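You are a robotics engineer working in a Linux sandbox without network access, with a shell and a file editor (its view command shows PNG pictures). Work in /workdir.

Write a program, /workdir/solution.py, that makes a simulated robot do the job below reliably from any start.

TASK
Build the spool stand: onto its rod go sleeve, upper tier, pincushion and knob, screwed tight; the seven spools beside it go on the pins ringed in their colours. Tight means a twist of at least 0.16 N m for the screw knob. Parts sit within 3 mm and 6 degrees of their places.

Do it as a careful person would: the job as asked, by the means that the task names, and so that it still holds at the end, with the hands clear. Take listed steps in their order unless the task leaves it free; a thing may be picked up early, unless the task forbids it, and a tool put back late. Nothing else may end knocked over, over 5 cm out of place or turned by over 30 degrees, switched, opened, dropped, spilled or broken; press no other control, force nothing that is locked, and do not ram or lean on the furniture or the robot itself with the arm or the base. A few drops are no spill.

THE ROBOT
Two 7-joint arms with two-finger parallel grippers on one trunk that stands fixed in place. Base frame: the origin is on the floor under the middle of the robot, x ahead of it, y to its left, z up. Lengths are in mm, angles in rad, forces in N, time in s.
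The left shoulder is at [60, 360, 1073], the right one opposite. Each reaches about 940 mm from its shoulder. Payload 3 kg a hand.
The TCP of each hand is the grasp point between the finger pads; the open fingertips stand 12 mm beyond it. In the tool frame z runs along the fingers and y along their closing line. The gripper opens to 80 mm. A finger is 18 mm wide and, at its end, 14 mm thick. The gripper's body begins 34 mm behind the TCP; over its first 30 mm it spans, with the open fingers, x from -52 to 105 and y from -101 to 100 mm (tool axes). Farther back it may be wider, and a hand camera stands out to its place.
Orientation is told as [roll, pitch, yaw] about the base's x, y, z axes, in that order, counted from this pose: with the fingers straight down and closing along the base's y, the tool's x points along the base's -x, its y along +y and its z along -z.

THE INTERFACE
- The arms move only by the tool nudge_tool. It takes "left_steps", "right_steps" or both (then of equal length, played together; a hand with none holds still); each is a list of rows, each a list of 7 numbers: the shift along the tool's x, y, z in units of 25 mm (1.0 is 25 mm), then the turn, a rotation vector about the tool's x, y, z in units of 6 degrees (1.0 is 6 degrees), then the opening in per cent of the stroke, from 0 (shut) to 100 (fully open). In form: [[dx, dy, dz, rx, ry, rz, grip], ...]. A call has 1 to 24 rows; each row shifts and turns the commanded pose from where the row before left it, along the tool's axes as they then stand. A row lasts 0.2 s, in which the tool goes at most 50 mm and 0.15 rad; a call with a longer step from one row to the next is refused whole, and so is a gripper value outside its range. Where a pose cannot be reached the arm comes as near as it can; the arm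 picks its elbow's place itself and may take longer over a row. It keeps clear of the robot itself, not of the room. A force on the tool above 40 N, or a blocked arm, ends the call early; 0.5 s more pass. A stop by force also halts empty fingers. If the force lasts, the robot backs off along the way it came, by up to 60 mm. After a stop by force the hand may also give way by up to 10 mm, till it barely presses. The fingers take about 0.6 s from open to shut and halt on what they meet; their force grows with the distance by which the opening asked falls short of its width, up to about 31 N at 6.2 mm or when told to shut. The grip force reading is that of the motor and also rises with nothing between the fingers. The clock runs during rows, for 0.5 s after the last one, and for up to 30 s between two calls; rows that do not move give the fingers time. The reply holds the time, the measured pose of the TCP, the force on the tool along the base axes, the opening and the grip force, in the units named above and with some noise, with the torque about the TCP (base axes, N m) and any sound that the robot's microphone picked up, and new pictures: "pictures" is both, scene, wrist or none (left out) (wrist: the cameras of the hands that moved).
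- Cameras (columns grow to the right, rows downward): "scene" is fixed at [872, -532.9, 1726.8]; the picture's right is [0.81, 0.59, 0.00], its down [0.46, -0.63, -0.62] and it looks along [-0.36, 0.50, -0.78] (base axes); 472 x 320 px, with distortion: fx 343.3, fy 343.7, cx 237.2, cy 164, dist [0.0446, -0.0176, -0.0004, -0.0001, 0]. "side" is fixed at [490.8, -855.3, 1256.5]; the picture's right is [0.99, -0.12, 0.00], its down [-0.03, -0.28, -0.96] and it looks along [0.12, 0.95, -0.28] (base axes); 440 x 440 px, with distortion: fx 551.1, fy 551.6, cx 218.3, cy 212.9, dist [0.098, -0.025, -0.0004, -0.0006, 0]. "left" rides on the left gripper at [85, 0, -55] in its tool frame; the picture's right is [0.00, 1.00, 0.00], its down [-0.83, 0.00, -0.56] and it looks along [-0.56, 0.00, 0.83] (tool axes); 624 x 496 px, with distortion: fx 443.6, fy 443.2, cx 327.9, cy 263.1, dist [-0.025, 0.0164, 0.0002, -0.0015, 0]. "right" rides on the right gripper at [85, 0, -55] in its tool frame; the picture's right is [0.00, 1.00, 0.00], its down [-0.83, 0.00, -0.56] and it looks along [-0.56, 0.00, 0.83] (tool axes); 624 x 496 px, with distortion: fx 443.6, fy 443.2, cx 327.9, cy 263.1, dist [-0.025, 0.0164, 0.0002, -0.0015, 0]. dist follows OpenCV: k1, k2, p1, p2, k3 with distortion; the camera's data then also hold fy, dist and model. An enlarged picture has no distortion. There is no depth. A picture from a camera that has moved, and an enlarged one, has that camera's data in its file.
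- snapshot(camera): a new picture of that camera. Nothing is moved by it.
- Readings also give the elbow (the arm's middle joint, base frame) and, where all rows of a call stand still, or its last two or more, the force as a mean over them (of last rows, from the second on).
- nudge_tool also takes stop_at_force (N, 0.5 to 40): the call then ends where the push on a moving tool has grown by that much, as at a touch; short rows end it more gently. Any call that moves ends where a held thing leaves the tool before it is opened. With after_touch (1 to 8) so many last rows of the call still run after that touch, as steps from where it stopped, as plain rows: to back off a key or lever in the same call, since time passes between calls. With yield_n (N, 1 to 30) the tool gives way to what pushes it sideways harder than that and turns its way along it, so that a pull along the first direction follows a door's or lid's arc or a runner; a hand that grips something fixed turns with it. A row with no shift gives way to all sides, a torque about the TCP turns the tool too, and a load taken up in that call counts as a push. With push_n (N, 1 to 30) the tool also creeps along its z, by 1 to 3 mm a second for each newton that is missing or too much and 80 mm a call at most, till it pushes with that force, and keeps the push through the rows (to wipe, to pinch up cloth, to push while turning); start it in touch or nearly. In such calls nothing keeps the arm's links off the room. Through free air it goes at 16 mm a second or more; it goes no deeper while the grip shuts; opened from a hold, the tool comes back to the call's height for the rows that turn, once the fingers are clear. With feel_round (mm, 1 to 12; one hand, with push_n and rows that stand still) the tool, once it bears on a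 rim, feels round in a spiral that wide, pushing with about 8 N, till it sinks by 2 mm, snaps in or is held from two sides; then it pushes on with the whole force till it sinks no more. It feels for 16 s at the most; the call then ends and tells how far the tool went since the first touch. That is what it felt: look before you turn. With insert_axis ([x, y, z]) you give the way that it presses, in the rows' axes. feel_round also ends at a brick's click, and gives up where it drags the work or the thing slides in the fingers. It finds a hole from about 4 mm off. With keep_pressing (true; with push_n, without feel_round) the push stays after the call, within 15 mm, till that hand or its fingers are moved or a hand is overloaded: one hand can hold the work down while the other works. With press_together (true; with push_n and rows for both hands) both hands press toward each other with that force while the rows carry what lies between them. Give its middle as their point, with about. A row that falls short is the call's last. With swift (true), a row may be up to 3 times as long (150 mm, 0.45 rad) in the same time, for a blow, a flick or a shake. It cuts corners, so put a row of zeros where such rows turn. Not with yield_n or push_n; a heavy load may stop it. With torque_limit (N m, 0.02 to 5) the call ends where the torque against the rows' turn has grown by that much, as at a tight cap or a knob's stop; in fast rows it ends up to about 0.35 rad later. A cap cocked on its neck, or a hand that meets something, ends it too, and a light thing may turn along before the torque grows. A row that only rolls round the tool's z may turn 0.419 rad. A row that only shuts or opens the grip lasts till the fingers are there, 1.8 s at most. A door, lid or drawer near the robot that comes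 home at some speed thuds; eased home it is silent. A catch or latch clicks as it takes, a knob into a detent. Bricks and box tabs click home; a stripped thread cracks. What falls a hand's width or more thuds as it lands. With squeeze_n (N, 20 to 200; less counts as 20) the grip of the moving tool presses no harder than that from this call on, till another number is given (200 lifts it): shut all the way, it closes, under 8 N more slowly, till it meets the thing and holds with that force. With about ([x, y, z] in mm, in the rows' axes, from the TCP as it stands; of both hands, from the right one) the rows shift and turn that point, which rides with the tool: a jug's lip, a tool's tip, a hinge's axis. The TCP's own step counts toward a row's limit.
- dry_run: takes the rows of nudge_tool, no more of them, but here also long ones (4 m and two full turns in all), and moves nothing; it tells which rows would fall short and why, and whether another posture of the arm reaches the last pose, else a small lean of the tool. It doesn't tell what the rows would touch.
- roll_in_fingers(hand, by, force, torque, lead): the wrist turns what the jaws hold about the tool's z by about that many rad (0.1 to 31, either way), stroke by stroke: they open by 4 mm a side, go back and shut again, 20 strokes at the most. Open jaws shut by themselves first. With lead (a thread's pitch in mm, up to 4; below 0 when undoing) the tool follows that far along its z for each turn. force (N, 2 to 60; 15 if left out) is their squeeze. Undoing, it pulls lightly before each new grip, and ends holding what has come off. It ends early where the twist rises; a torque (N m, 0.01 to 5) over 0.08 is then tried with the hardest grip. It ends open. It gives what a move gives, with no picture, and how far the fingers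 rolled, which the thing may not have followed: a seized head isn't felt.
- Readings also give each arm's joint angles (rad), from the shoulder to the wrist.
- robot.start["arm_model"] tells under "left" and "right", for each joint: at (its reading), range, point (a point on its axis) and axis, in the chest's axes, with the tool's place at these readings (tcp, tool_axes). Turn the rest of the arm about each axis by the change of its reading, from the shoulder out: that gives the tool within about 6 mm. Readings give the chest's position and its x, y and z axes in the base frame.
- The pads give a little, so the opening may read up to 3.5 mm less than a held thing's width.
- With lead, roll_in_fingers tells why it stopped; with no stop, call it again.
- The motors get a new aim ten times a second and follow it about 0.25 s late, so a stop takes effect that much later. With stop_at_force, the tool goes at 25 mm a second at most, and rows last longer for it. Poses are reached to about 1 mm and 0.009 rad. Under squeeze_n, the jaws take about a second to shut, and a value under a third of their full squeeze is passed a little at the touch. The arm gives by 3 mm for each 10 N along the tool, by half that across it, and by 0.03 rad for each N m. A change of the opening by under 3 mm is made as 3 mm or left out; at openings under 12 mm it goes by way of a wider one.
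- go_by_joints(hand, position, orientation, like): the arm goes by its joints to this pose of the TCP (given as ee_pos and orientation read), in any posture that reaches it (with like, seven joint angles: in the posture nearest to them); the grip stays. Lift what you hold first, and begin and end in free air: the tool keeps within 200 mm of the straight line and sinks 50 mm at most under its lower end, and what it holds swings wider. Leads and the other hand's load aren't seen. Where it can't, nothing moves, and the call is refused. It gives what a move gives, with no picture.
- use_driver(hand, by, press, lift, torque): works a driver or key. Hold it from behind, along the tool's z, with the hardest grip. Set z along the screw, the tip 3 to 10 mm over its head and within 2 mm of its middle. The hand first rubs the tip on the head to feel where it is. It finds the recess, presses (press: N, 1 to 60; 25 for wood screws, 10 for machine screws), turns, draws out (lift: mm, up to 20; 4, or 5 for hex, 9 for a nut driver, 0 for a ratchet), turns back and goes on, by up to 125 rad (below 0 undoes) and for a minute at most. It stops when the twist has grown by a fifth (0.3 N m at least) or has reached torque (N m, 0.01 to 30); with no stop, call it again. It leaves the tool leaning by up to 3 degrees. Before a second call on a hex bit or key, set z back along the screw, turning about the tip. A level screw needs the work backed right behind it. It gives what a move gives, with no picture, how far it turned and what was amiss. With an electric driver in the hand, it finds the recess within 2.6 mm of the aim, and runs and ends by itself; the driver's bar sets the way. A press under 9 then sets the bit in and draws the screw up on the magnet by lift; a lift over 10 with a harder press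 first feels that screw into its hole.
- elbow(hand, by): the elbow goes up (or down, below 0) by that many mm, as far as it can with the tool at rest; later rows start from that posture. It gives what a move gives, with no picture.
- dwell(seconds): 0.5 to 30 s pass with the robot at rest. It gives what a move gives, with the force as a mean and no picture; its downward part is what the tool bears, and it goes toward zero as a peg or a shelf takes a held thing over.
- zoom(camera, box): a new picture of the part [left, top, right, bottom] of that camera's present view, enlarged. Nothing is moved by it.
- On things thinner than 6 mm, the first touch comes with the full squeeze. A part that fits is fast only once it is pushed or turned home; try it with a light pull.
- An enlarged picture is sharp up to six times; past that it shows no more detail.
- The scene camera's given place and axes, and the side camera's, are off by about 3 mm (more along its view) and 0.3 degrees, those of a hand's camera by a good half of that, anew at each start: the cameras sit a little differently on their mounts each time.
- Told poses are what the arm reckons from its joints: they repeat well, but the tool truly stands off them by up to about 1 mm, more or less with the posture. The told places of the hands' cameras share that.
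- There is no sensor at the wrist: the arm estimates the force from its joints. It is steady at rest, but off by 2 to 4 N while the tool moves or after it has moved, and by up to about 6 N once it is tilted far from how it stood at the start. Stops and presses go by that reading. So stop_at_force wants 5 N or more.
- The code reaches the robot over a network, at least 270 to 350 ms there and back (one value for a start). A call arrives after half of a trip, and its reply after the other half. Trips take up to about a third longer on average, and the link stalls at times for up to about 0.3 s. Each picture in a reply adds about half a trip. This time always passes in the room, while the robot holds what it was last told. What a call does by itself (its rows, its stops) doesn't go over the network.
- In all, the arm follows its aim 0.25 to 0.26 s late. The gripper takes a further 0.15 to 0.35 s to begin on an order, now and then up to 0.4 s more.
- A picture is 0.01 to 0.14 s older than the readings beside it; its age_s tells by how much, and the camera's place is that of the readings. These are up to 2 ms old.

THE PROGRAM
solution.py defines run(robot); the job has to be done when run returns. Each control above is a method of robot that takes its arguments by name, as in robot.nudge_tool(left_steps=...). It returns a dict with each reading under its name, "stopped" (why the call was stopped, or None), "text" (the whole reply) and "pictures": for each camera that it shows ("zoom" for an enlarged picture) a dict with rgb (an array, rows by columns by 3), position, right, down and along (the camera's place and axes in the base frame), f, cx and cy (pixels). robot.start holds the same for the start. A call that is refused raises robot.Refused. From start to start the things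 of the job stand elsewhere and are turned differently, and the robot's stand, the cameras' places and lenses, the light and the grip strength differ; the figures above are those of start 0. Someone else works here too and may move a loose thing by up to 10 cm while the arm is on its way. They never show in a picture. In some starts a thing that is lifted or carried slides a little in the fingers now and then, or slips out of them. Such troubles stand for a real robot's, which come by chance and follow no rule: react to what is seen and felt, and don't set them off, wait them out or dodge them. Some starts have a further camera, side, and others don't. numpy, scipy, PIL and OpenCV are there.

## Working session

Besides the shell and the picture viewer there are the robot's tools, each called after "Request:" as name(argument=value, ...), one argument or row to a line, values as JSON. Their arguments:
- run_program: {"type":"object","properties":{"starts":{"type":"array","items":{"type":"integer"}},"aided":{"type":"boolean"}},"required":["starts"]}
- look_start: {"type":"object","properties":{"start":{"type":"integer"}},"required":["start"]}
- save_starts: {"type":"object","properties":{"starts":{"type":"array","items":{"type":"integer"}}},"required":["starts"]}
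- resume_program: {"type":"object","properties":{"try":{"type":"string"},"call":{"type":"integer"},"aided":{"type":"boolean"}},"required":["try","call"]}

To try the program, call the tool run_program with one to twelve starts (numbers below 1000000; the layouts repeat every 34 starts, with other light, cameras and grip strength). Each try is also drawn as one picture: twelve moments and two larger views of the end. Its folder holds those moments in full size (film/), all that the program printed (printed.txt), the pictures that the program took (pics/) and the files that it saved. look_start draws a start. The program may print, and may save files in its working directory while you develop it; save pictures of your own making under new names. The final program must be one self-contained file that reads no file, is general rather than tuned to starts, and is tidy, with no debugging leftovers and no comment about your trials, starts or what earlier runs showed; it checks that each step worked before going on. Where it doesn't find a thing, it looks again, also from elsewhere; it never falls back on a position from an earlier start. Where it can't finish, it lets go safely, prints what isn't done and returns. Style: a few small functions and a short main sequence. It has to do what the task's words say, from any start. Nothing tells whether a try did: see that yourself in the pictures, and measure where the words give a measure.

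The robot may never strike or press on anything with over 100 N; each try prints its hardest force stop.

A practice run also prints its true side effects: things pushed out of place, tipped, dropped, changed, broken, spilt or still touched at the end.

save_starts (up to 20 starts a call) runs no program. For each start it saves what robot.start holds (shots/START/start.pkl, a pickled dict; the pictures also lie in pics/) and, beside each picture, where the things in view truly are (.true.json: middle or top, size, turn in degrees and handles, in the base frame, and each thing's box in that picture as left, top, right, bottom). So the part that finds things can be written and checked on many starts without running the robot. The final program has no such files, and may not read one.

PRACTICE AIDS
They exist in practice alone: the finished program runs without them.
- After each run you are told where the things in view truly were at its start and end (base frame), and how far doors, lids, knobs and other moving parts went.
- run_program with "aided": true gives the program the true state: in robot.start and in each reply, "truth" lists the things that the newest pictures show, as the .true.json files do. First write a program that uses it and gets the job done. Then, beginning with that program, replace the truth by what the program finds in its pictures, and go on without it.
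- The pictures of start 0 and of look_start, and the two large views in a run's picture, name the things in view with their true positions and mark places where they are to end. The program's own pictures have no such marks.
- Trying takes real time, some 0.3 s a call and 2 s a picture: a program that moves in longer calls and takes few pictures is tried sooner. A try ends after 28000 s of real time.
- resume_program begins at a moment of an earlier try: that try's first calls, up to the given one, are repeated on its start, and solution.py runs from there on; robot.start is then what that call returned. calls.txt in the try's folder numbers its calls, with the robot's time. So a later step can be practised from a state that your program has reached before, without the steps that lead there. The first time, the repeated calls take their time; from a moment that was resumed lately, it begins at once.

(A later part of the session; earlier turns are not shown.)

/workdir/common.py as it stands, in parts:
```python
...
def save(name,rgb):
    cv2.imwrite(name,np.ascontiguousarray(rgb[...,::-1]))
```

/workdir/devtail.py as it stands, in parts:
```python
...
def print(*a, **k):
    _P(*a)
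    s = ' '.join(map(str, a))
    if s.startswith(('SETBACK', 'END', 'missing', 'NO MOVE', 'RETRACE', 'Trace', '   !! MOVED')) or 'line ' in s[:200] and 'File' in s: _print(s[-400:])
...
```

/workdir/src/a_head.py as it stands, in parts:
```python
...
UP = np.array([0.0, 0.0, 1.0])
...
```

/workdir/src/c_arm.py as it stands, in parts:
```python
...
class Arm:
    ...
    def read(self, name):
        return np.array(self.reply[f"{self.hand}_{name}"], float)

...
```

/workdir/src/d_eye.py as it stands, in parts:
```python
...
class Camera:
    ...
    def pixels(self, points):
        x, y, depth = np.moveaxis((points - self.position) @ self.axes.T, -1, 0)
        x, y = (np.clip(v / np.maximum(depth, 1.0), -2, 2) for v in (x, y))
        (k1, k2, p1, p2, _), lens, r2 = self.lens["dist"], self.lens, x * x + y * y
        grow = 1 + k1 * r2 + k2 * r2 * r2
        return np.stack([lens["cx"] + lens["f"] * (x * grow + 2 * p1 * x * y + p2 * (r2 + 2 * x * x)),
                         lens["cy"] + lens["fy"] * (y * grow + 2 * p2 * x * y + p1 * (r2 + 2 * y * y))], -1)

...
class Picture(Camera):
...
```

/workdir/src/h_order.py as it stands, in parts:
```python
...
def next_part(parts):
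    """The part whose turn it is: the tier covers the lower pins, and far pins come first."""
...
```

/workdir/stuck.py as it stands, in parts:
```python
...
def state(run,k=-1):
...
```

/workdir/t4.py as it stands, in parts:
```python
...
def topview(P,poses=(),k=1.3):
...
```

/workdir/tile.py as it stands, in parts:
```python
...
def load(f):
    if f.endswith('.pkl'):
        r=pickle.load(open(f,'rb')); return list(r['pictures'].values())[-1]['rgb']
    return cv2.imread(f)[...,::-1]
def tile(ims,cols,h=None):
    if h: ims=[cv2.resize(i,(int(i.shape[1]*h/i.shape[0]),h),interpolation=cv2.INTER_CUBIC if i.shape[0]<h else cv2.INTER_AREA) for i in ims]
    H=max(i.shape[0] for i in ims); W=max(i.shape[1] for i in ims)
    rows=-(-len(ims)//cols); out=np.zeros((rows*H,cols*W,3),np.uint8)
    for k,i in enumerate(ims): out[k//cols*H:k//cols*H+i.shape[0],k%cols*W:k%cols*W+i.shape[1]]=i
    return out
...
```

```bash
cd /workdir; cat src/g_plan.py src/h_order.py
```

```text
# ---------------------------------------------------------------- planning single moves

HOVER = 55.0       # height over a grip from which the hand looks, comes down and leaves
PLAY = 9.0         # how much wider than a part the fingers open
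MARGIN = 10.0      # room that is kept on the way between two places
BASE_SHIFT = 43.0
TRUNK = np.array([[0.0, 0.0, 200.0, 1250.0]])


def moved(poses, up=0.0, back=0.0):
    """The poses raised, and drawn back on the level against the way that the fingers point."""
    way = up * UP - back * np.sign(poses[..., 4:5]) * heading(poses[..., 3])
    return poses + way @ np.eye(3, 5)


def posts_of(parts):
    posts = [np.zeros((0, 4))]
    for part in parts:
        shape = part.kind.shape[part.kind.shape[:, 4] > part.kind.shape[:, 3]]
        tops = part.place + shape[:, [0, 1, 4]] @ part.axes.T
        posts.append(np.column_stack([tops[:, :2], shape[:, 2], tops[:, 2]]))
    return np.vstack(posts)


def hand_bars(kind):
    return np.vstack([HAND_BODY, finger_bars(kind.width + PLAY)])


def hang_of_hand(kind, tilts):
    """How far the lowest point of the hand lies under the TCP."""
    bars, tilts = hand_bars(kind), np.radians(tilts)[:, None]
    return (bars[:, 1] * np.cos(tilts) + bars[:, 0] * np.sin(tilts)).max(1)


def grip_offsets(kind, tilts):
    """Height of the TCP over a part's foot, and its set-back: flat grips use the fingertips."""
    return np.maximum(kind.hold, hang_of_hand(kind, tilts) + 5), 6.0 * (np.abs(tilts) > 32)


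def hand_room(poses, kind, posts, loaded=False):
    """Room at each pose around a hand that is set for this kind of part, or holds one."""
    room = bars_clearance(hand_bars(kind), poses, posts)
    if loaded:
        hold, back = grip_offsets(kind, poses[:, 4])
        feet = moved(poses, -hold[:, None], -back[:, None])
        beside = np.linalg.norm(feet[:, None, :2] - posts[:, :2], axis=2) - posts[:, 2] - kind.radius
        room = np.minimum(room, gap(beside, feet[:, 2:3] - posts[:, 3]).min(1))
    return room


def arm_room(arm, q, posts):
    return balls_clearance(*arm.kin.spheres(q), np.vstack([posts, TRUNK]))


def route(arm, q, start, goal, kind, posts, loaded=False):
    """A short clear way up, across and down to the goal: its waypoints and the last posture."""
    def exits(pose, level):
        inward, rise = unit((arm.kin.shoulder - pose[:3]) * [1, 1, 0]) @ np.eye(3, 5), max(level - pose[2], 0)
        return [[pose, moved(pose, min(first, rise)), moved(pose, rise) + back * inward]
                for first, back in ((rise, 0), (0, 70), (40, 70), (0, 150))]
    low, high = sorted([start[2], goal[2]])
    levels = [*(high + np.array([0, 25, 55, 95, 145, 205])), *np.arange(high - 45, low + 20, -45)]
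    ways = np.array([out + back[::-1] for level in levels for out, back in product(exits(start, level), exits(goal, level))])
    lengths = np.linalg.norm(np.diff(ways[..., :3], axis=1), axis=2).sum(1)
    ways = ways[np.argsort(lengths + np.abs(ways[:, 2:4, 2] - high).sum(1))]

    def is_clear(way, margin):
        poses = np.vstack([np.linspace(a, b, steps_between(a, b, 6, 3) + 1) for a, b in zip(way[1:4], way[2:5])])
        return all(hand_room(some, kind, posts, loaded).min() > margin for some in (poses[::8], poses))

    for margin, batch in product((MARGIN, MARGIN / 2), np.split(ways, [6, 30])):
        batch = batch[[is_clear(way, margin) for way in batch]]
        postures, sound = np.tile(q, (len(batch), 1)), np.ones(len(batch), bool)
        for leg in range(5 if len(batch) else 0):
            for _, postures, ease in arm.kin.follow(postures, batch[:, leg], batch[:, leg + 1], 30, 10):
                sound &= (ease > 0) & (arm_room(arm, postures, posts) > (margin + 5) * (0 < leg < 4))
        if sound.any():
            return batch[sound][0, 1:], postures[sound][0]
    return None


@dataclass
class Site:
    """A place where a part is taken or left."""
    foot: np.ndarray
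    rise: float = HOVER       # the part comes and goes by a point so far above
    back: float = 0.0         # and so far toward the wrist
    host: Part = None
    turn: float = None        # by how much the part should be turned on its way here

    def over(self, poses):
        return moved(poses, self.rise, self.back)


def stances(arm, kind, site, posts, own=()):
    """The grips of a part at this site that the arm reaches with room to spare, and their costs."""
    screwed = kind is KNOB and site.host
    yaw, tilt = np.array(list(product(np.arange(-255.0, 256.0, 7.5), (0,) if screwed else kind.tilts))).T
    hold, back = grip_offsets(kind, tilt)
    poses = moved(np.column_stack([np.tile(site.foot, (len(yaw), 1)), yaw, tilt]), hold[:, None], back[:, None])
    poses = poses[(np.linalg.norm(poses[:, :3] - 200 * tool_axes(poses)[..., 2] - arm.kin.shoulder, axis=1) < 830)
                  & ((site.back == 0) | (np.abs(tilt) >= 20))]
    room = hand_room(poses, kind, posts)
    if site.back:
        room = np.minimum(room, hand_room(moved(poses, site.rise / 2, site.back), kind, posts, True))
    keep = ((room.min(initial=99) if screwed else room) > 2.5) & (hand_room(poses, kind, posts_of(own)) > 1.5)
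    poses, room = poses[keep], room[keep]
    if not len(poses):
        return poses, room
    q, ease = np.tile(arm.rest_posture, (len(poses), 1)), 9.0
    for start, end in ((arm.rest, site.over(poses)), (site.over(poses), poses)):
        for _, q, spare in arm.kin.follow(q, start, end, 90, 22):
            ease = np.minimum(ease, spare)
    room = np.minimum(room, arm_room(arm, q, posts) - 6)
    cost = (np.maximum(14 - room, 0) ** 2 / 10 + 12 * np.maximum(0.4 - ease, 0) + np.abs(poses[:, 3]) / 200
            + np.abs(poses[:, 4]) / 40 + (poses[:, 4] < 0))
    keep = (room > 2.5) & (ease > 0.12)
    return poses[keep], cost[keep]


@dataclass
class Move:
    arm: Arm
    part: Part
    source: Site
    target: Site
    take: np.ndarray
    leave: np.ndarray
    cost: float


def pairings(part, target, takes, leaves):
    """For each tilt the cheapest pair of grips; a steady tilt keeps the part upright."""
    (take, take_cost), (leave, leave_cost) = takes, leaves
    turn = leave[:, 3] - take[:, 3:4]
    cost = take_cost[:, None] + leave_cost + np.abs(turn) / 200
    if target.turn is not None:
        cost += (wrap(3 * (turn - target.turn)) / 60) ** 2 if part.kind is TIER else (turn - target.turn) ** 2
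    for tilt in np.intersect1d(take[:, 4], leave[:, 4]):
        costs = np.where((take[:, 4:] == tilt) & (leave[:, 4] == tilt), cost, np.inf)
        i, j = np.unravel_index(np.argmin(costs), costs.shape)
        if costs[i, j] < 50:
            yield take[i], leave[j], costs[i, j]


def rehearse(move, posts):
    """Whether there is a way from rest to the part and on to its new site."""
    arm, kind, over_part = move.arm, move.part.kind, move.source.over(move.take)
    there = route(arm, arm.rest_posture, arm.rest, over_part, kind, np.vstack([posts, posts_of([move.part])]))
    return bool(there and route(arm, there[1], over_part, move.target.over(move.leave), kind, posts, True))


# ---------------------------------------------------------------- choosing the next move

def seat_of(part):
    """Where a part belongs. The tier is turned so that one of its pins faces the robot."""
    foot = part.host.place + part.host.axes @ part.seat
    turn = bearing(-foot) - bearing(part.axes[:, 0]) if part.kind is TIER else None
    length = PIN_LENGTH if part.kind is SPOOL else BASE.height - part.seat[2]
    return Site(foot, length + MARGIN + 2, host=part.host, turn=turn)


def next_part(parts):
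    """The part whose turn it is: the tier covers the lower pins, and far pins come first."""
    def spools(host):
        return sorted((part for part in parts.values() if part.kind is SPOOL and part.host is parts[host]),
                      key=lambda spool: -np.linalg.norm(seat_of(spool).foot))
    order = [parts["sleeve"], *spools("base"), parts["tier"], *spools("tier"), parts["pincushion"], parts["knob"]]
    return next((part for part in order if not part.mounted), None)


def outlook(parts, clutter, base_site=None):
    """Builds the stand in thought: for each loose part its seat, and what is in the way by then."""
    parts, ahead = {name: replace(part) for name, part in parts.items()}, {}
    for part in parts.values():
        part.host = part.host and parts[part.host.name]
    base = parts["base"]
    if base_site:
        set_pose(base, parts.values(), base_site.foot, upright(base_site.turn) @ base.axes)
    while part := next_part(parts):
        seat = seat_of(part)
        ahead[part.name] = seat, np.vstack([clutter, posts_of([base, *riders(base, parts.values())])])
        part.place, part.axes, part.mounted = seat.foot, upright(seat.turn or 0) @ part.axes, True
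    return ahead


def cheapest(grips):
    return min(costs.min(initial=np.inf) for _, costs in grips)


class Planner:
    """Knows the parts, the clutter and the free spots of the counter, and picks the moves."""

    def __init__(self, arms, parts, clutter, spots):
        self.arms, self.parts, self.clutter, self.spots = arms, parts, clutter, spots
        self.base_settled = False

    def posts(self, *left_out):
        return np.vstack([self.clutter, posts_of(part for part in self.parts.values() if part not in left_out)])

    def loose(self):
        return [part for part in self.parts.values() if part.host and not part.mounted]

    def site_of(self, part):
        """Where a part stands. From beside something tall, which may overhang, it leaves aslant."""
        tall = self.clutter[self.clutter[:, 3] > COUNTER + HOVER]
        if part.host and room_among(part.place[None], tall)[0] < part.kind.radius + MARGIN / 2:
            return Site(part.place, 35.0, 35.0)
        return Site(part.place)

    def grips(self, part, site, posts, own=()):
        return [stances(arm, part.kind, site, posts, own) for arm in self.arms]

    def takes(self, part, posts):
        return self.grips(part, self.site_of(part), posts, [part])

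    def moves(self, part, target, takes, leaves):
        return [Move(arm, part, self.site_of(part), target, *pair)
                for arm, *grips in zip(self.arms, takes, leaves) for pair in pairings(part, target, *grips)]

    def first_sound(self, moves):
        ranked = sorted(moves, key=lambda move: move.cost)[:10]
        return next((move for move in ranked if rehearse(move, self.posts(move.part))), None)

    def direct(self, part, site):
        posts = self.posts(part)
        if site.host or room_among(site.foot[None], posts)[0] > part.kind.radius + MARGIN:
            return self.first_sound(self.moves(part, site, self.takes(part, posts), self.grips(part, site, posts)))
        return None

    def free_spots(self, part):
        """Spots for a part, the roomiest and nearest to the robot first, well apart."""
        room = np.minimum(self.spots[:, 2], room_among(self.spots, self.posts())) - part.kind.radius
        merit = np.where(room > 22, np.minimum(room, 60) - 0.2 * np.linalg.norm(self.spots[:, :2], axis=1), -np.inf)
        while np.isfinite(merit.max(initial=-np.inf)):
            spot = self.spots[np.argmax(merit), :2]
            merit[np.linalg.norm(self.spots[:, :2] - spot, axis=1) < 55] = -np.inf
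            yield np.array([*spot, COUNTER])

    def park(self, part, in_the_way=lambda part: False):
        """A move to a free spot from which the part can go on to its seat."""
        posts, (seat, posts_then) = self.posts(part), outlook(self.parts, self.clutter)[part.name]
        takes, moves = self.takes(part, posts), []
        if cheapest(takes) == np.inf:
            return None
        leaves = self.grips(part, seat, posts if part is next_part(self.parts) else posts_then)
        for count, spot in enumerate(self.free_spots(part)):
            if count > 12 and moves or cheapest(leaves) == np.inf:
                break
            if not in_the_way(replace(part, place=spot)):
                there = self.grips(part, Site(spot), np.vstack([posts, posts_then[len(self.clutter):]]))
                onward = [move.cost for move in self.moves(part, seat, there, leaves)]
                moves += [replace(move, cost=move.cost + min(onward))
                          for move in self.moves(part, Site(spot), takes, there) if onward]
        return self.first_sound(moves)

    def clear_way(self, part, site=None, depth=2):
        """Parks a loose part that is in the way of the best grips of this one."""
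        fixed = self.posts(part, *self.loose())
        takes = self.takes(part, fixed)
        wanted = [(cost + 25, [pose]) for poses, costs in takes for pose, cost in zip(poses, costs)]
        if site:
            moves = self.moves(part, site, takes, self.grips(part, site, fixed))
            wanted += [(move.cost, [move.take, move.leave]) for move in moves]
        options = []
        for cost, poses in sorted(wanted, key=lambda want: want[0])[:60]:
            def in_the_way(other, poses=np.array(poses)):
                return hand_room(poses, part.kind, posts_of([other]), True).min() < MARGIN
            blockers = [other for other in self.loose() if other is not part and in_the_way(other)]
            options += [(cost + 8 * len(blockers), other, in_the_way) for other in blockers]
        tried = set()
        for _, other, in_the_way in sorted(options, key=lambda option: option[0]):
            if other not in tried:
                tried.add(other)
                if move := self.park(other, in_the_way) or (depth > 1 and self.clear_way(other, None, depth - 1)):
                    return move
        return None

    def near_stand(self):
        return [part for part in self.loose() if np.linalg.norm(part.place - self.parts["base"].place) < 260]

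    def hardships(self, base_site=None):
        """The costs of the best grips at the seats, and of the parts beside the bare base."""
        ahead = outlook(self.parts, self.clutter, base_site)
        for name in reversed(ahead):
            yield cheapest(self.grips(self.parts[name], *ahead[name]))
        for part in self.near_stand():
            yield min(cheapest(self.takes(part, next(iter(ahead.values()))[1])), 90)

    def shift_base(self):
        """Draws the base a little nearer where the job can't be done as it stands."""
        base = self.parts["base"]
        if self.base_settled or max(self.hardships()) < 16:
            self.base_settled = True
            return None
        toward = [unit((arm.kin.shoulder - base.place) * [1, 1, 0]) for arm in self.arms]
        best, least = None, sum(self.hardships()) - 10
        for turn, way in product((0.0, -22.5, 22.5), (*toward, sum(toward))):
            site = Site(base.place + BASE_SHIFT * unit(way), 5.0, turn=turn)
            totals = list(takewhile(lambda total: total < least, accumulate(self.hardships(site), initial=abs(turn) / 5)))
            if len(totals) > len(self.loose()) + len(self.near_stand()):
                best, least = site, totals[-1]
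        self.base_settled = best is None
        return best and (self.direct(base, best) or self.clear_way(base, best))

    def rescue(self):
        """Parks a part that the growing stand would make hard to reach."""
        ahead = outlook(self.parts, self.clutter)
        for part in self.near_stand():
            later = cheapest(self.takes(part, ahead[part.name][1]))
            if later > 9 and later > cheapest(self.takes(part, self.posts(*self.loose()))) + 4:
                if move := self.park(part) or self.clear_way(part):
                    return move
        return None

    def next_move(self):
        part = next_part(self.parts)
        seat = seat_of(part)
        return (part.kind is SLEEVE and self.shift_base() or self.rescue()
                or self.direct(part, seat) or self.park(part) or self.clear_way(part, seat))
```

```bash
cd /workdir; cat src/i_work.py src/j_main.py
```

```text
# ---------------------------------------------------------------- carrying out a move

TIGHT = 0.16    # N m


def travel(arm, goal, kind, posts):
    way = route(arm, arm.read("joint angles"), arm.aim, goal, kind, posts, bool(arm.load))
    if not way:
        raise Setback(f"no clear way for the {arm.hand} arm")
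    for leg in np.split(way[0], [1, 4]):
        if not np.allclose(leg[-1], arm.aim):
            arm.move(*leg, stride=22.0 if arm.load else 35.0)
        arm.trail += list(leg)
    log_way(arm, way, posts)


def sight(picture, part, parts, reach):
    """Corrects a part's place by this picture; it has to be within `reach` of where it was."""
    place, axes, share = locate([picture], part, parts, reach)
    log("sight", part, place, axes, share, picture)
    if share < 0.35 or np.linalg.norm(place - part.place) > reach + 2:
        raise Setback(f"the {part.name} is not where it was")
    set_pose(part, parts, place, axes)


def has_hold_of(arm, part):
    return abs(arm.read("opening") - part.kind.width) < 3


def check_load(arm):
    """Takes a picture and learns from it whether the part has slid in the fingers."""
    picture, part, side = arm.picture(), arm.load, arm.axes()[:, 1]
    if not has_hold_of(arm, part):
        raise Setback(f"the {part.name} is not in the fingers")
    swing = [[*np.cross(np.radians(side), part.place - arm.read("ee_pos")), *side]]
    freedoms = shifts([np.cross(side, UP), UP]) + swing + shifts([side]) + turns([UP] * bool(part.kind.pins))
    near, far = (align([picture], edges_of(part.kind.shape, []), part.place, part.axes, freedoms, reach)
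                 for reach in ([0.1], [6, 8, 10]))
    place, axes, share = far if far[2] > near[2] + 0.08 else near
    log("load", part, place, axes, share, picture)
    if share < 0.28:
        raise Setback(f"the {part.name} has shifted in the fingers")
    if np.linalg.norm(place - part.place) > 1.6:
        part.place, part.axes = place, axes
        arm.hold(part)
    return picture


def pose_for(arm, foot):
    """The pose, near the present one, at which the held part stands upright with its foot there."""
    offset, axes = arm.load_pose
    pose = arm.aim.copy()
    pose[4] += np.degrees(np.arcsin(tool_axes(pose) @ axes[:, 2] @ heading(pose[3])))
    pose[:3] = foot - tool_axes(pose) @ offset
    return pose


def vantage(arm, picture, move, planner):
    """The pose near the seat from which the camera, past the held part, best tells where that is."""
    part, host, over, parts = move.part, move.target.host, move.target.over(move.leave), planner.parts.values()
    ways = np.array(list(product((0, -50, 50, -100, 100), (0, -70, 70), (0, 25, -40)))) @ upright(over[3]).T
    poses = over + ways @ np.eye(3, 5)
    poses = poses[hand_room(poses, part.kind, planner.posts(part), True) > MARGIN]
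    q, ease = np.tile(arm.rest_posture, (len(poses), 1)), np.zeros(0)
    for _, q, ease in arm.kin.follow(q, arm.rest, poses, 90, 22) if len(poses) else ():
        pass
    mount = arm.axes().T @ (picture.position - arm.read("ee_pos"))
    camera, turn, (offset, axes) = copy(picture), tool_axes(over), arm.load_pose
    camera.axes = picture.axes @ arm.axes() @ turn.T
    others = [other for other in parts if other not in (part, host, *riders(host, parts))]
    freedoms = np.array(shifts(np.eye(3)[:2]) + turns([UP]))

    def doubt(pose):
        camera.position = pose[:3] + turn @ mount
        held = replace(part, place=pose[:3] + turn @ offset, axes=turn @ axes)
        edges = edges_of(whole_shape(host, parts), [held, *others])(camera, host.place, host.axes)
        _, normals, flow = edge_samples(camera, *edges, move.target.foot, freedoms)
        slopes = np.einsum("nkd,nd->nk", flow, normals)
        spread = np.sqrt(np.trace(np.linalg.inv(slopes.T @ slopes + np.eye(3))[:2, :2]))
        return 30 * spread + np.linalg.norm(pose - over) / 100
    return min([over, *poses[ease > 0.15]], key=doubt)


def take(move, planner):
    """Looks at the part from just above, grips it and lifts it."""
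    arm, part, parts = move.arm, move.part, planner.parts.values()
    arm.opening = part.kind.width + PLAY
    travel(arm, move.source.over(move.take), part.kind, planner.posts())
    sight(arm.picture(), part, parts, 7.0)
    grip = move.take + (part.place - move.source.foot) @ np.eye(3, 5)
    arm.move(move.source.over(grip))
    arm.lower(moved(grip, move.source.rise / 2, move.source.back), grip)
    if arm.aim[2] > grip[2] + 2:
        raise Setback(f"something is in the way of the {part.name}")
    arm.set_opening(0.0)
    if not has_hold_of(arm, part):
        raise Setback(f"the fingers missed the {part.name}")
    side = arm.axes()[:, 1]
    part.place = part.place + side * (side @ (arm.read("ee_pos") - part.place))
    arm.hold(part)
    arm.move(*([move.target.over(grip)] if part.kind is BASE else
               [moved(grip, 4), moved(grip, move.source.rise / 2, move.source.back), move.source.over(grip)]), stride=15.0)


def lower_load(arm, level, marks=()):
    """Lowers the held part to a level, gently about each mark above; returns how high it stays."""
    drops = [level + mark + step - arm.load.place[2] for mark in (*marks, 0) for step in (3, 1, -1, -3)]
    arm.lower(*(moved(arm.aim, drop) for drop in drops if drop < 0 or drop == drops[-1]))
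    return arm.load.place[2] - level


def set_down(arm, foot):
    arm.move(pose_for(arm, np.array([*foot[:2], arm.load.place[2]])))
    if lower_load(arm, foot[2]) > 4:
        raise Setback(f"something is under the {arm.load.name}")
    arm.load.place[2] = foot[2]


def let_go(arm, kind):
    arm.load = None
    arm.set_opening(kind.width + PLAY)


def line_up(arm, point):
    """Brings the held part's foot down to this point, making up for the lag of the joints."""
    arm.move(pose_for(arm, point + 6 * UP))
    for height in (3, 1, 0):
        arm.shift(point + height * UP - arm.load.place)


def thread_on(move, planner):
    """Lines the held part up over its pin or the rod, and lowers it on."""
    arm, part, parts, posts = move.arm, move.part, planner.parts.values(), planner.posts(move.part)
    length, over = move.target.rise - MARGIN - 2, move.target.over(move.leave)
    lookout = vantage(arm, check_load(arm), move, planner)
    travel(arm, lookout, part.kind, posts)
    sight(check_load(arm), part.host, parts, 7.0)
    if np.linalg.norm(lookout - over) > 1:
        travel(arm, over, part.kind, posts)
        check_load(arm)
    foot, allowed = seat_of(part).foot, 9.5 if part.kind is KNOB else 2.5
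    if part.kind is KNOB and np.linalg.norm((pose_for(arm, foot) - [*foot, 0, 0])[[0, 1, 4]]) > 2.5:
        raise Setback("the knob sits askew in the fingers")
    line_up(arm, foot + (length + 4) * UP)
    log("over", part, foot, part.axes, 0, None)
    left = lower_load(arm, foot[2], [length])
    log("down", part, foot, part.axes, left, None)
    if left > allowed:
        arm.nudge([np.zeros(6)] * 2, push_n=8, feel_round=4, insert_axis=(-arm.axes()[2]).tolist())
        arm.adopt_pose()
        left = lower_load(arm, foot[2])
        log("felt", part, foot, part.axes, left, None)
    if left > allowed:
        raise Setback(f"the {part.name} does not go onto its seat")


def run_down(arm, knob):
    """Turns the knob down its thread until it bears; if it doesn't get there, off again."""
    level, arm.load = seat_of(knob).foot[2] + KNOB.hold, None
    if any(arm.roll(20) for _ in range(4)) and arm.aim[2] < level + 4:
        arm.move([*arm.aim[:2], level, arm.aim[3] + 45, 0])
        return
    for _ in range(4):
        if arm.roll(-20) or has_hold_of(arm, knob):
            break
    if has_hold_of(arm, knob):
        knob.place, arm.opening = arm.aim[:3] - KNOB.hold * UP, 0.0
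        arm.hold(knob)
    raise Setback("the knob does not run down its thread")


def tighten(arm):
    """Twists the knob well past what is asked, pressing down so that the stand stays put."""
    idle = max(arm.read("ft_torque")[2], 0.0)
    arm.set_opening(0.0)
    arm.nudge([np.zeros(6)] * 6, push_n=9, keep_pressing=True)
    for _ in range(20):
        arm.nudge([[0, 0, 0, 0, 0, 0.3]] * 2, push_n=9, keep_pressing=True, torque_limit=0.3)
        print("twist", arm.read("ft_torque")[2], idle, arm.read("ee_pos"), np.degrees(arm.read("orientation")[2]).round(1))
        if tight := arm.read("ft_torque")[2] - idle > 2 * TIGHT:
            break
    let_go(arm, KNOB)
    arm.adopt_pose()
    return tight


def carry_out(move, planner):
    arm, part, parts = move.arm, move.part, planner.parts.values()
    take(move, planner)
    if move.target.host:
        thread_on(move, planner)
        if part.kind is KNOB:
            run_down(arm, part)
            part.tight = tighten(arm)
        part.place, part.mounted = seat_of(part).foot, True
    else:
        travel(arm, move.target.over(move.leave), part.kind, planner.posts(part))
        if part.kind is not BASE:
            check_load(arm)
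        set_down(arm, move.target.foot)
        planner.base_settled |= part.kind is BASE
    part.axes = upright(bearing(part.axes[:, 0]))
    let_go(arm, part.kind)
    arm.move([*arm.aim[:2], move.leave[2] + np.clip(move.target.rise, 35, HOVER), arm.aim[3], move.leave[4]], stride=20.0)
    sight(arm.picture(), part, parts, 5.0)
    go_home(arm, part.kind, planner.posts())


def go_home(arm, kind, posts):
    """Takes the empty hand to rest: by a new way, or else by the way that it came."""
    if route(arm, arm.read("joint angles"), arm.aim, arm.rest, kind, posts):
        travel(arm, arm.rest, kind, posts)
    else:
        print("RETRACE")
        arm.move(*arm.trail[::-1], arm.rest)
    arm.take_rest_posture()


def put_back(move, planner):
    arm, posts = move.arm, planner.posts(move.part)
    if np.linalg.norm((arm.aim - move.leave)[:2]) < 15:
        arm.move([*arm.aim[:2], move.leave[2] + move.target.rise, *arm.aim[3:]], stride=15.0)
    travel(arm, move.source.over(move.take), move.part.kind, posts)
    if move.source.back:
        arm.move(moved(move.take, move.source.rise / 2, move.source.back), moved(move.take, 10), stop_at_force=TOUCH)
    set_down(arm, move.source.foot)


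def back_off(move, planner):
    """After a setback: sets down what the hand holds and takes the arm out of the way."""
    arm, part = move.arm, move.part
    arm.nudge([np.zeros(6)] * 2)
    if arm.load and has_hold_of(arm, part):
        try:
            put_back(move, planner)
        except Setback:
            with suppress(Setback):
                lower_load(arm, COUNTER)
    elif arm.load:
        part.place[2] = COUNTER
    let_go(arm, part.kind)
    go_home(arm, part.kind, planner.posts())


# ---------------------------------------------------------------- the job

def survey(arms, middle):
    """Pictures of the counter from a zigzag of stations, each hand on its own side."""
    pictures = []
    for arm, side in zip(arms, (1, -1)):
        arm.opening = 80.0
        for k in range(5 * side, -6 * side, -side):
            direction = middle + 7.5 * k
            if (direction > 0) == (side > 0):
                radius, tilt = (560, -50) if k % 2 else (680, -56)
                arm.move([*radius * heading(direction)[:2], 1270, direction - 180 * side, tilt], stride=45.0)
                pictures.append(arm.picture())
        arm.move(arm.rest, stride=45.0)
        arm.take_rest_posture()
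    return pictures


def run(robot):
    arms = [Arm(robot, hand) for hand in HANDS]
    middle = bearing(sum(arm.aim[:3] for arm in arms))
    for arm in arms:
        arm.move([*arm.aim[:2], max(arm.aim[2], 1230), 0, 0], arm.rest)
        arm.take_rest_posture()
    parts, settled = {}, False
    for _ in range(8):
        pictures = survey(arms, middle)
        stand = find_stand(pictures, parts["base"], list(parts.values())) if parts else []
        found = find_standing(pictures, [name for name in WANTED if name not in [part.name for part in stand]], stand)
        parts = {part.name: part for part in stand + found}
        if len(parts) < len(WANTED):
            log_scene(Planner(arms, parts, np.zeros((0, 4)), None), pictures)
            return print("missing", set(WANTED) - set(parts))
        assign_seats(pictures, parts)
        planner = Planner(arms, parts, *map_counter(pictures, list(parts.values())))
        planner.base_settled = settled
        log_scene(planner, pictures)
        try:
            while next_part(parts):
                move = planner.next_move()
                log_move(move)
                if not move:
                    return
                log_rest(robot)
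                carry_out(move, planner)
            return log_rest(robot)
        except Setback as why:
            print("SETBACK", why)
            settled = planner.base_settled
            back_off(move, planner)
```

```bash
cd /workdir; cat stuck.py sm.py ca.py cl.py plan_test.py t4.py t1.py load.py; ls runs; ls runs/017_start4 | head -80 | tr '\n' ' '
```

```text
exec(open('plan_test.py').read().split("if __name__")[0])
def state(run,k=-1):
    s=int(run.split('start')[1]); P=scene(s%34); num=lambda f:int(''.join(c for c in f.split('/')[-1] if c.isdigit()))
    fs=sorted(glob.glob('runs/%s/c*_sight.pkl'%run)+glob.glob('runs/%s/c*_rest.pkl'%run),key=num); d=pickle.load(open(fs[k],'rb'))
    sc=sorted([f for f in glob.glob('runs/%s/scene_*.pkl'%run) if num(f)<=num(fs[k])],key=num)[-1]
    P.clutter,P.spots=pickle.load(open(sc,'rb'))
    for n,p,a,m in d['parts']:
        q=P.parts[n]
        if q.kind.pins: a=upright(min(bearing(a[:,0])+np.arange(0,360,360/q.kind.pins[0]),key=lambda y:abs(wrap(y-bearing(q.axes[:,0])))))
        q.place,q.axes,q.mounted=p,a,m
    return P
if __name__=='__main__':
  for run in sys.argv[1:]:
    P=state(run); part=next_part(P.parts); seat=seat_of(part); posts=P.posts(part)
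    print(run,part.name,part.place.round(),seat.foot.round(),'hard',np.round(list(P.hardships())))
    T,L=P.takes(part,posts),P.grips(part,seat,posts)
    for nm,G in (('take',T),('leave',L)):
        for h,(ps,c) in zip(HANDS,G): print('  ',nm,h,len(ps),sorted(set(ps[:,4])),[ (p[3],p[4],round(k)) for p,k in zip(ps[np.argsort(c)][:3],np.sort(c))])
    ms=sorted(P.moves(part,seat,T,L),key=lambda m:m.cost); print('   moves',[(round(m.cost),rehearse(m,posts)) for m in ms[:5]])
import sys,re,glob
# sm.py RUN [ctx]: lines around trouble
ctx=int(sys.argv[2]) if len(sys.argv)>2 else 1
for f in sorted(glob.glob('runs/%s/log.txt'%sys.argv[1])):
    L=[re.sub(r' +',' ',l.rstrip()).replace('[ ','[').replace('. ',' ').replace('.]',']') for l in open(f)]; out=[]; last=''
    for i,l in enumerate(L):
        if l.startswith('MOVE call'): last=l
        if l.startswith(('SETBACK','NO MOVE','RETRACE','missing','Trace',' !! MOVED')):
            if last: out.append('  '+last[5:110]); last=''
            out+=['    '+x[:135] for x in L[i-ctx:i] if not x.startswith(('MOVE','scene','SETB',' !! MOVED')) and ' way ' not in x and not l.startswith(' !!')]+['  '+l[:110]]
    print(f.split('/')[1]); print('\n'.join(out))
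import sys,pickle,numpy as np
np.set_printoptions(suppress=True,linewidth=200)
A=pickle.load(open('runs/%s/all.pkl'%sys.argv[1],'rb'))
for n,name,k,r in A:
    if int(sys.argv[2])<=n<=int(sys.argv[3]):
        h=k.get('hand') or ('left' if 'left_steps' in k else 'right')
        if h+'_ee_pos' not in r: continue
        rows=np.array(k.get(h+'_steps',[[0]*7])); o={a:b for a,b in k.items() if 'steps' not in a and a not in('hand','position','orientation','like','pictures','keep_pressing')}
        print(n,name[:5],h[0],len(rows),(rows[:,:6].sum(0)*[25,25,25,6,6,6]).round().astype(int),''.join('%s=%s '%(a[:6],b) for a,b in o.items() if a!='insert_axis'),r[h+'_ee_pos'],'yaw %.0f'%np.degrees(r[h+'_orientation'][2]),'F',r[h+'_contact_force'],'T',r[h+'_ft_torque'][2],'op',r[h+'_opening'],np.round(r[h+'_joint angles'],2) if len(sys.argv)>4 else '',(r['stopped'] or '')[25:80])
exec(open('dev.py').read())
def loadc(f):
    d=pickle.load(open(f,'rb')); P=Picture(d['shot'],d['position'],d['tint']); P.usable=d['usable'].astype(np.float32)
    parts={n:Part(n,WANTED[n][0],p,a,mounted=m) for n,p,a,m in d['parts']}
    h='left' if np.linalg.norm(np.array(d['reply']['left_ee_pos'])-d['position'])<np.linalg.norm(np.array(d['reply']['right_ee_pos'])-d['position']) else 'right'
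    d['tcp'],d['tool'],d['opening']=np.array(d['reply'][h+'_ee_pos']),axes_of(d['reply'],h),d['reply'][h+'_opening']
    return d,P,parts
def crop(P,pts,k=3,pad=25,over=True):
    px=P.pixels(pts); im=draw(P,pts if over else pts[:0],k=k)
    u0,v0=np.maximum(px.min(0)-pad,0).astype(int); u1,v1=(px.max(0)+pad).astype(int)
    return im[v0*k:v1*k,u0*k:u1*k]
def short(n): return {'spool stand base':'base','upper tier':'tier','brass sleeve':'sleeve','screw knob':'knob'}.get(n,n.replace('cotton ',''))
def tr_of(d):
    T=d['reply'].get('truth') or []
    return {short(t['name']):t for t in (T if isinstance(T,list) else T.get('things',[]))}
exec(open('dev.py').read())
import types,os
def short(n): return {'spool stand base':'base','upper tier':'tier','brass sleeve':'sleeve','screw knob':'knob'}.get(n,n.replace('cotton ',''))
SC={int(f.split('start')[1].split('/')[0])%34:f for f in sorted(glob.glob('runs/*/scene.pkl'))}
def scene(s):
    T=truth(s); parts={short(p.name):p for p in true_parts(T)}
    for n,p in parts.items(): p.name=n
    level=24
    for n in ('sleeve','tier','pincushion','knob'):
        parts[n].host,parts[n].seat=parts['base'],level*UP; level+=parts[n].kind.height
    for i,c in enumerate(('red','blue','yellow','white','green','orange','purple')):
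        h=parts['base' if i<4 else 'tier']; sp=parts[c+' spool']; sp.host=h; sp.seat=pin_places(*h.kind.pins[:2])[i%4]+h.kind.pins[2]*UP
    if s in SC: posts,spots=pickle.load(open(SC[s],'rb'))
    else:
        posts,spots=pickle.load(open(SC[0],'rb')); b=parts['base'].place
        c=[t for n,t in T.items() if 'crank' in n]
        d=np.array(c[0]['centre'][:2])-[825,380] if c else np.array([50*(b[0]>720),np.round((b[1]-30)/50)*50])
        posts[:,:2]+=d; spots[:,:2]+=d
        posts=posts[np.array([room_among(np.array([p.place for p in parts.values()]),q[None]).min()>22 for q in posts])]
    posts[:,2:]-=4
    robot=types.SimpleNamespace(start=start(s))
    return Planner([Arm(robot,h) for h in HANDS],parts,posts,spots)
def apply(P,m):
    set_pose(m.part,P.parts.values(),m.target.foot,upright(m.leave[3]-m.take[3])@m.part.axes); m.part.mounted=bool(m.target.host); P.base_settled|=m.part.kind is BASE
if __name__=='__main__':
  for s in map(int,sys.argv[1:]):
    P=scene(s); t=time.time(); line=[]
    for i in range(18):
        if not next_part(P.parts): break
        m=P.next_move()
        if not m: line.append('FAIL '+next_part(P.parts).name); break
        line.append('%s%s:%s%d(%.0f)'%('' if m.target.host else '*',m.part.name[:4],m.arm.hand[0].upper(),m.take[4],m.cost))
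        apply(P,m)
    print(s,'S' if s in SC else 'g','%.0fs'%(time.time()-t),' '.join(line),flush=True)
exec(open('plan_test.py').read().split("if __name__")[0])
def topview(P,poses=(),k=1.3):
    im=np.zeros((int(620*k),int(900*k),3),np.uint8); b=P.parts['base'].place
    M=upright(-45) if b[1]>300 else np.eye(3)
    def uv(p): q=M@[p[0],p[1],0]; return (int(k*(450-q[1])),int(k*(1080-q[0])))
    for s_ in P.spots: cv2.circle(im,uv(s_),2,(90,90,90),-1)
    ps=P.posts()
    for p in ps[np.argsort(ps[:,3])]: cv2.circle(im,uv(p),int(p[2]*k),tuple(int(x) for x in cv2.applyColorMap(np.uint8([[min(255,30+p[3]-910)]]),cv2.COLORMAP_JET)[0,0,::-1]),-1)
    for p in P.parts.values():
        if not p.mounted: cv2.putText(im,p.name[:4],uv(p.place),0,.7,(255,255,255),2)
    for q in poses:
        R=tool_axes(q)
        for x,z,a,b_ in HAND_BODY: cv2.line(im,uv(q[:3]+R@[x,a,z]),uv(q[:3]+R@[x,b_,z]),(255,255,255),1)
    return im
def summ(g): return ' '.join('%s[%s]'%(h[0],','.join('%d:%.0f'%(t,c[p[:,4]==t].min()) for t in np.unique(p[:,4]))) for h,(p,c) in zip(HANDS,g))
if __name__=='__main__':
  ims=[]
  for s in map(int,sys.argv[1:]):
    P=scene(s); last=None
    while next_part(P.parts):
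        m=P.next_move()
        if not m or (m.part is last and not m.target.host): break
        apply(P,m); last=m.part
    p=next_part(P.parts)
    if not p: print(s,'ok'); continue
    posts=P.posts(p); seat=seat_of(p)
    T=P.takes(p,posts); L=P.grips(p,seat,posts)
    print(s,p.name,p.place.round(),seat.foot.round(),'\n  takes',summ(T),'\n  leaves',summ(L))
    for m in sorted(P.moves(p,seat,T,L),key=lambda m:m.cost)[:3]:
        a=m.arm; r=route(a,a.rest_posture,a.rest,m.source.over(m.take),p.kind,P.posts())
        print('   ',a.hand,m.take.round(),m.leave.round(),bool(r),rehearse(m,posts))
    im=topview(P); cv2.putText(im,str(s),(10,50),0,1.5,(255,255,255),3); ims.append(im)
  save('v/a.png',tile(ims,3,400))
exec(open('dev.py').read())
def short(n): return {'spool stand base':'base','upper tier':'tier','brass sleeve':'sleeve','screw knob':'knob'}.get(n,n.replace('cotton ',''))
ims=[]
for d in sys.argv[1:]:
    ps,tr=survey(d); t=time.time(); tr={short(p.name):p for p in tr}
    found={p.name:p for p in find_standing(ps,list(WANTED),[])}; t1=time.time()-t
    err=max(np.linalg.norm(p.place-tr[n].place) for n,p in found.items())
    bad=[]
    if 'base' in found and 'tier' in found and len(found)==12:
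        assign_seats(ps,found)
        for i,c in enumerate(('red','blue','yellow','white','green','orange','purple')):
            h=tr['base' if i<4 else 'tier']; q=h.place+h.axes@pin_places(*h.kind.pins[:2])[i%4]; sp=found[c+' spool']
            if np.linalg.norm((sp.host.place+sp.host.axes@sp.seat-q)[:2])>3.5: bad.append(c)
    posts,spots=map_counter(ps,list(found.values()))
    print(d[-7:],set(WANTED)-set(found),'err %.1f'%err,bad,len(posts),'%.1f %.1f'%(t1,time.time()-t-t1),flush=True)
    pickle.dump((posts,spots),open(d+'/scene.pkl','wb'))
    im=np.zeros((620,1100,3),np.uint8); 
    M=upright(-45) if d[-2:] in('21','55') else np.eye(3)
    def uv(p): q=M@[p[0],p[1],0]; return (int(520-q[1]),int(1080-q[0]))
    for s_ in spots: cv2.circle(im,uv(s_),2,(90,90,90),-1)
    for p in posts[::-1]: cv2.circle(im,uv(p),int(p[2]),tuple(int(x) for x in cv2.applyColorMap(np.uint8([[p[3]-910]]),cv2.COLORMAP_JET)[0,0,::-1]),-1)
    for p in found.values(): cv2.circle(im,uv(p.place),int(p.kind.radius),(255,255,255),2)
    cv2.putText(im,d[-7:],(5,600),0,1.2,(255,255,255),2); ims.append(im)
save('v/a.png',tile(ims,3,330))
import glob,pickle,time,sys
for _f in sorted(glob.glob('/workdir/src/*.py')): exec(compile(open(_f).read(),_f,'exec'))
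from common import truth,start,save
from tile import tile
def axes_of(r,h): return Rotation.from_euler("xyz", r[h+"_orientation"]).as_matrix() @ POINTING_DOWN
003_start0
004_start0
005_start0
006_start0
007_start0
008_start8
009_start0
009_start16
009_start20
009_start21
009_start30
009_start9
010_start0
010_start14
010_start16
010_start2
010_start20
010_start21
010_start24
010_start29
010_start30
010_start31
010_start7
010_start9
011_start36
011_start43
011_start55
011_start58
011_start64
011_start65
012_start8
013_start8
014_start8
015_start0
015_start1
015_start2
015_start3
016_start1
017_start10
017_start14
017_start2
017_start20
017_start21
017_start27
017_start28
017_start31
017_start4
017_start5
017_start6
017_start9
all.pkl c033_rest.pkl c036_sight.pkl c041_load.pkl c044_load.pkl c044_sight.pkl c047_load.pkl c056_sight.pkl c060_rest.pkl c063_sight.pkl c068_load.pkl c072_load.pkl c072_sight.pkl c081_sight.pkl c085_rest.pkl c087_sight.pkl c092_load.pkl c096_load.pkl c096_sight.pkl c104_sight.pkl c108_rest.pkl c110_sight.pkl c115_load.pkl c118_load.pkl c118_sight.pkl c127_sight.pkl c130_rest.pkl c132_sight.pkl c137_load.pkl c139_load.pkl c139_sight.pkl c147_sight.pkl c150_rest.pkl c152_sight.pkl c157_load.pkl c159_load.pkl c159_sight.pkl c162_load.pkl c171_sight.pkl c174_rest.pkl c176_sight.pkl c181_load.pkl calls.txt film film.png log.txt pics printed.txt scene_215.pkl scene_32.pkl solution.py views_215.pkl views_32.pkl 
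```

View /workdir/start0/pics/000_scene.png

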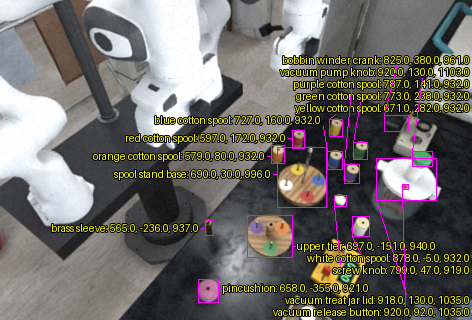

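```bash
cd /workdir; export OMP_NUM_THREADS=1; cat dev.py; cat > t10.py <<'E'
exec(open('stuck.py').read().split("if __name__=='__main__':\n  for run")[0])
exec('def topview'+open('t4.py').read().split('def topview')[1].split('def summ')[0])
ims=[]
for run in sys.argv[1:]:
    P=state(run); im=topview(P); cv2.putText(im,run,(10,50),0,1.5,(255,255,255),3); ims.append(im)
save('v/a.png',tile(ims,2,520))
E
python3 t10.py 017_start20 017_start21 017_start31
```

```text
exec(open('load.py').read())
KINDS={'spool stand base':BASE,'upper tier':TIER,'brass sleeve':SLEEVE,'pincushion':CUSHION,'screw knob':KNOB}
def kind_of(n): return KINDS.get(n) or (SPOOL if n.endswith('cotton spool') else None)
def true_parts(T):
    out=[]
    for n,t in T.items():
        k=kind_of(n)
        if k: out.append(Part(n,k,np.array([*t['centre'][:2],t['foot_top_z'][0]],float),upright(t['yaw']+(45 if k is BASE else 90 if k is TIER else 0))))
    return out
def survey(d):
    st,out=pickle.load(open(d+'/survey.pkl','rb')); s=int(d.split('start')[1])
    C={h:HandCamera() for h in HANDS}; ps=[]
    for h,r,p in out:
        P=C[h].picture(p,np.array(r[h+'_ee_pos']),axes_of(r,h),r[h+'_opening']); P.hand=h; ps.append(P)
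    return ps,true_parts(truth(s%34))
def draw(P,pts,im=None,col=(0,255,0),k=2):
    if im is None: im=cv2.resize(P.rgb,None,fx=k,fy=k,interpolation=cv2.INTER_CUBIC).clip(0,255).astype(np.uint8)
    for u,v in P.pixels(pts): cv2.circle(im,(int(round(((u+.5)*k-.5)*4)),int(round(((v+.5)*k-.5)*4))),4,col,-1,cv2.LINE_AA,2)
    return im
```

View /workdir/v/a.png

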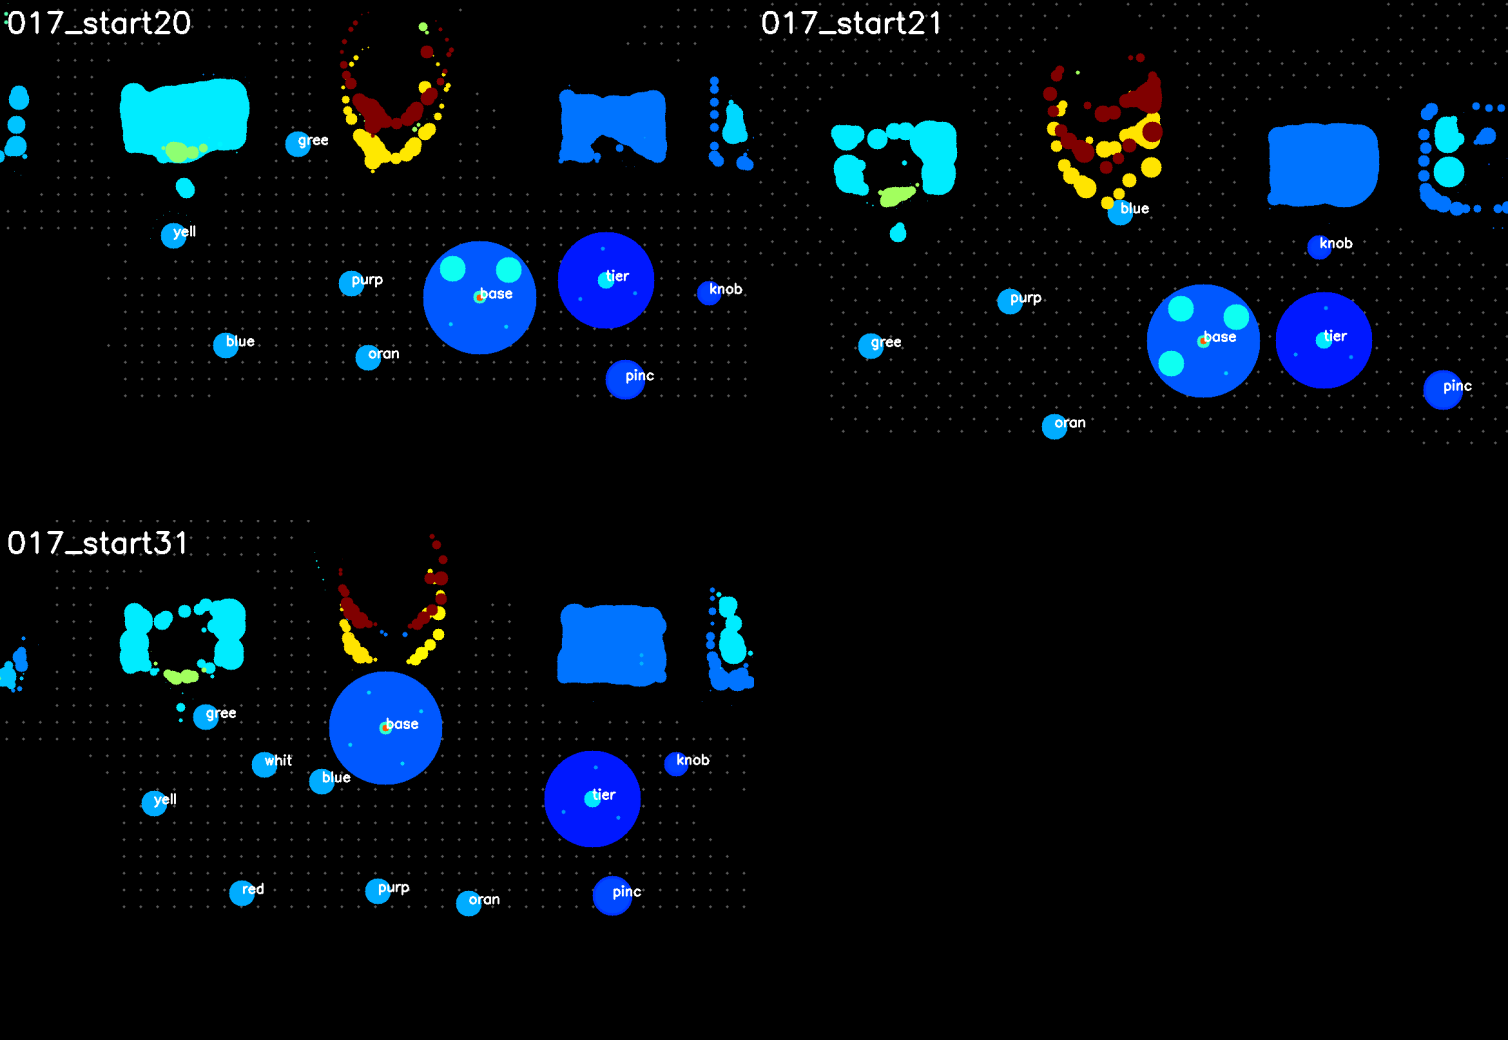

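```bash
cd /workdir; export OMP_NUM_THREADS=1; cat >> dev.py <<'E'
def views(f):
    out=[]
    for lens,pos,us,tint in pickle.load(open(f,'rb')):
        P=Picture(lens,pos,tint); P.usable=us.astype(np.float32); out.append(P)
    return out
np.set_printoptions(suppress=True,linewidth=200)
E
cat > t11.py <<'E'
exec(open('stuck.py').read().split("if __name__=='__main__':\n  for run")[0])
ims=[]
for run in sys.argv[1:]:
    P=state(run); p=next_part(P.parts); c=P.clutter; d=np.linalg.norm(c[:,:2]-p.place[:2],axis=1)-c[:,2]
    print(run,p.name,p.place); print(np.column_stack([c,d])[d<45].round())
    f=sorted(glob.glob('runs/%s/views_*.pkl'%run),key=lambda f:int(f.split('_')[-1][:-4]))[-1]
    V=views(f); px=[v.pixels(p.place+45*UP) for v in V]
    for i in np.argsort([np.linalg.norm(q-[312,200]) for q in px])[:4]:
        u,v=px[i].astype(int); im=V[i].rgb.clip(0,255).astype(np.uint8); im=np.pad(im,((90,90),(90,90),(0,0)))[v:v+180,u:u+180]
        ims.append(cv2.resize(im,None,fx=2,fy=2))
save('v/a.png',tile(ims,4,330))
E
python3 t11.py 017_start20 017_start21
```

```text
017_start20 yellow spool [799.18122465 242.76948268 910.        ]
[[796. 270.   0. 971.  27.]
 [808. 268.   0. 971.  26.]
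 [816. 223.   0. 971.  26.]
 [818. 263.   0. 971.  27.]
 [823. 228.   0. 971.  28.]
 [823. 255.   0. 971.  27.]
 [826. 238.   0. 971.  27.]
 [828. 248.   0. 971.  29.]]
017_start21 blue spool [575.71214687 593.35456679 910.        ]
[[ 568.  643.   13. 1046.   37.]
 [ 610.  613.    9. 1046.   31.]
 [ 573.  613.    8. 1046.   11.]
 [ 590.  610.    7. 1046.   15.]]
```

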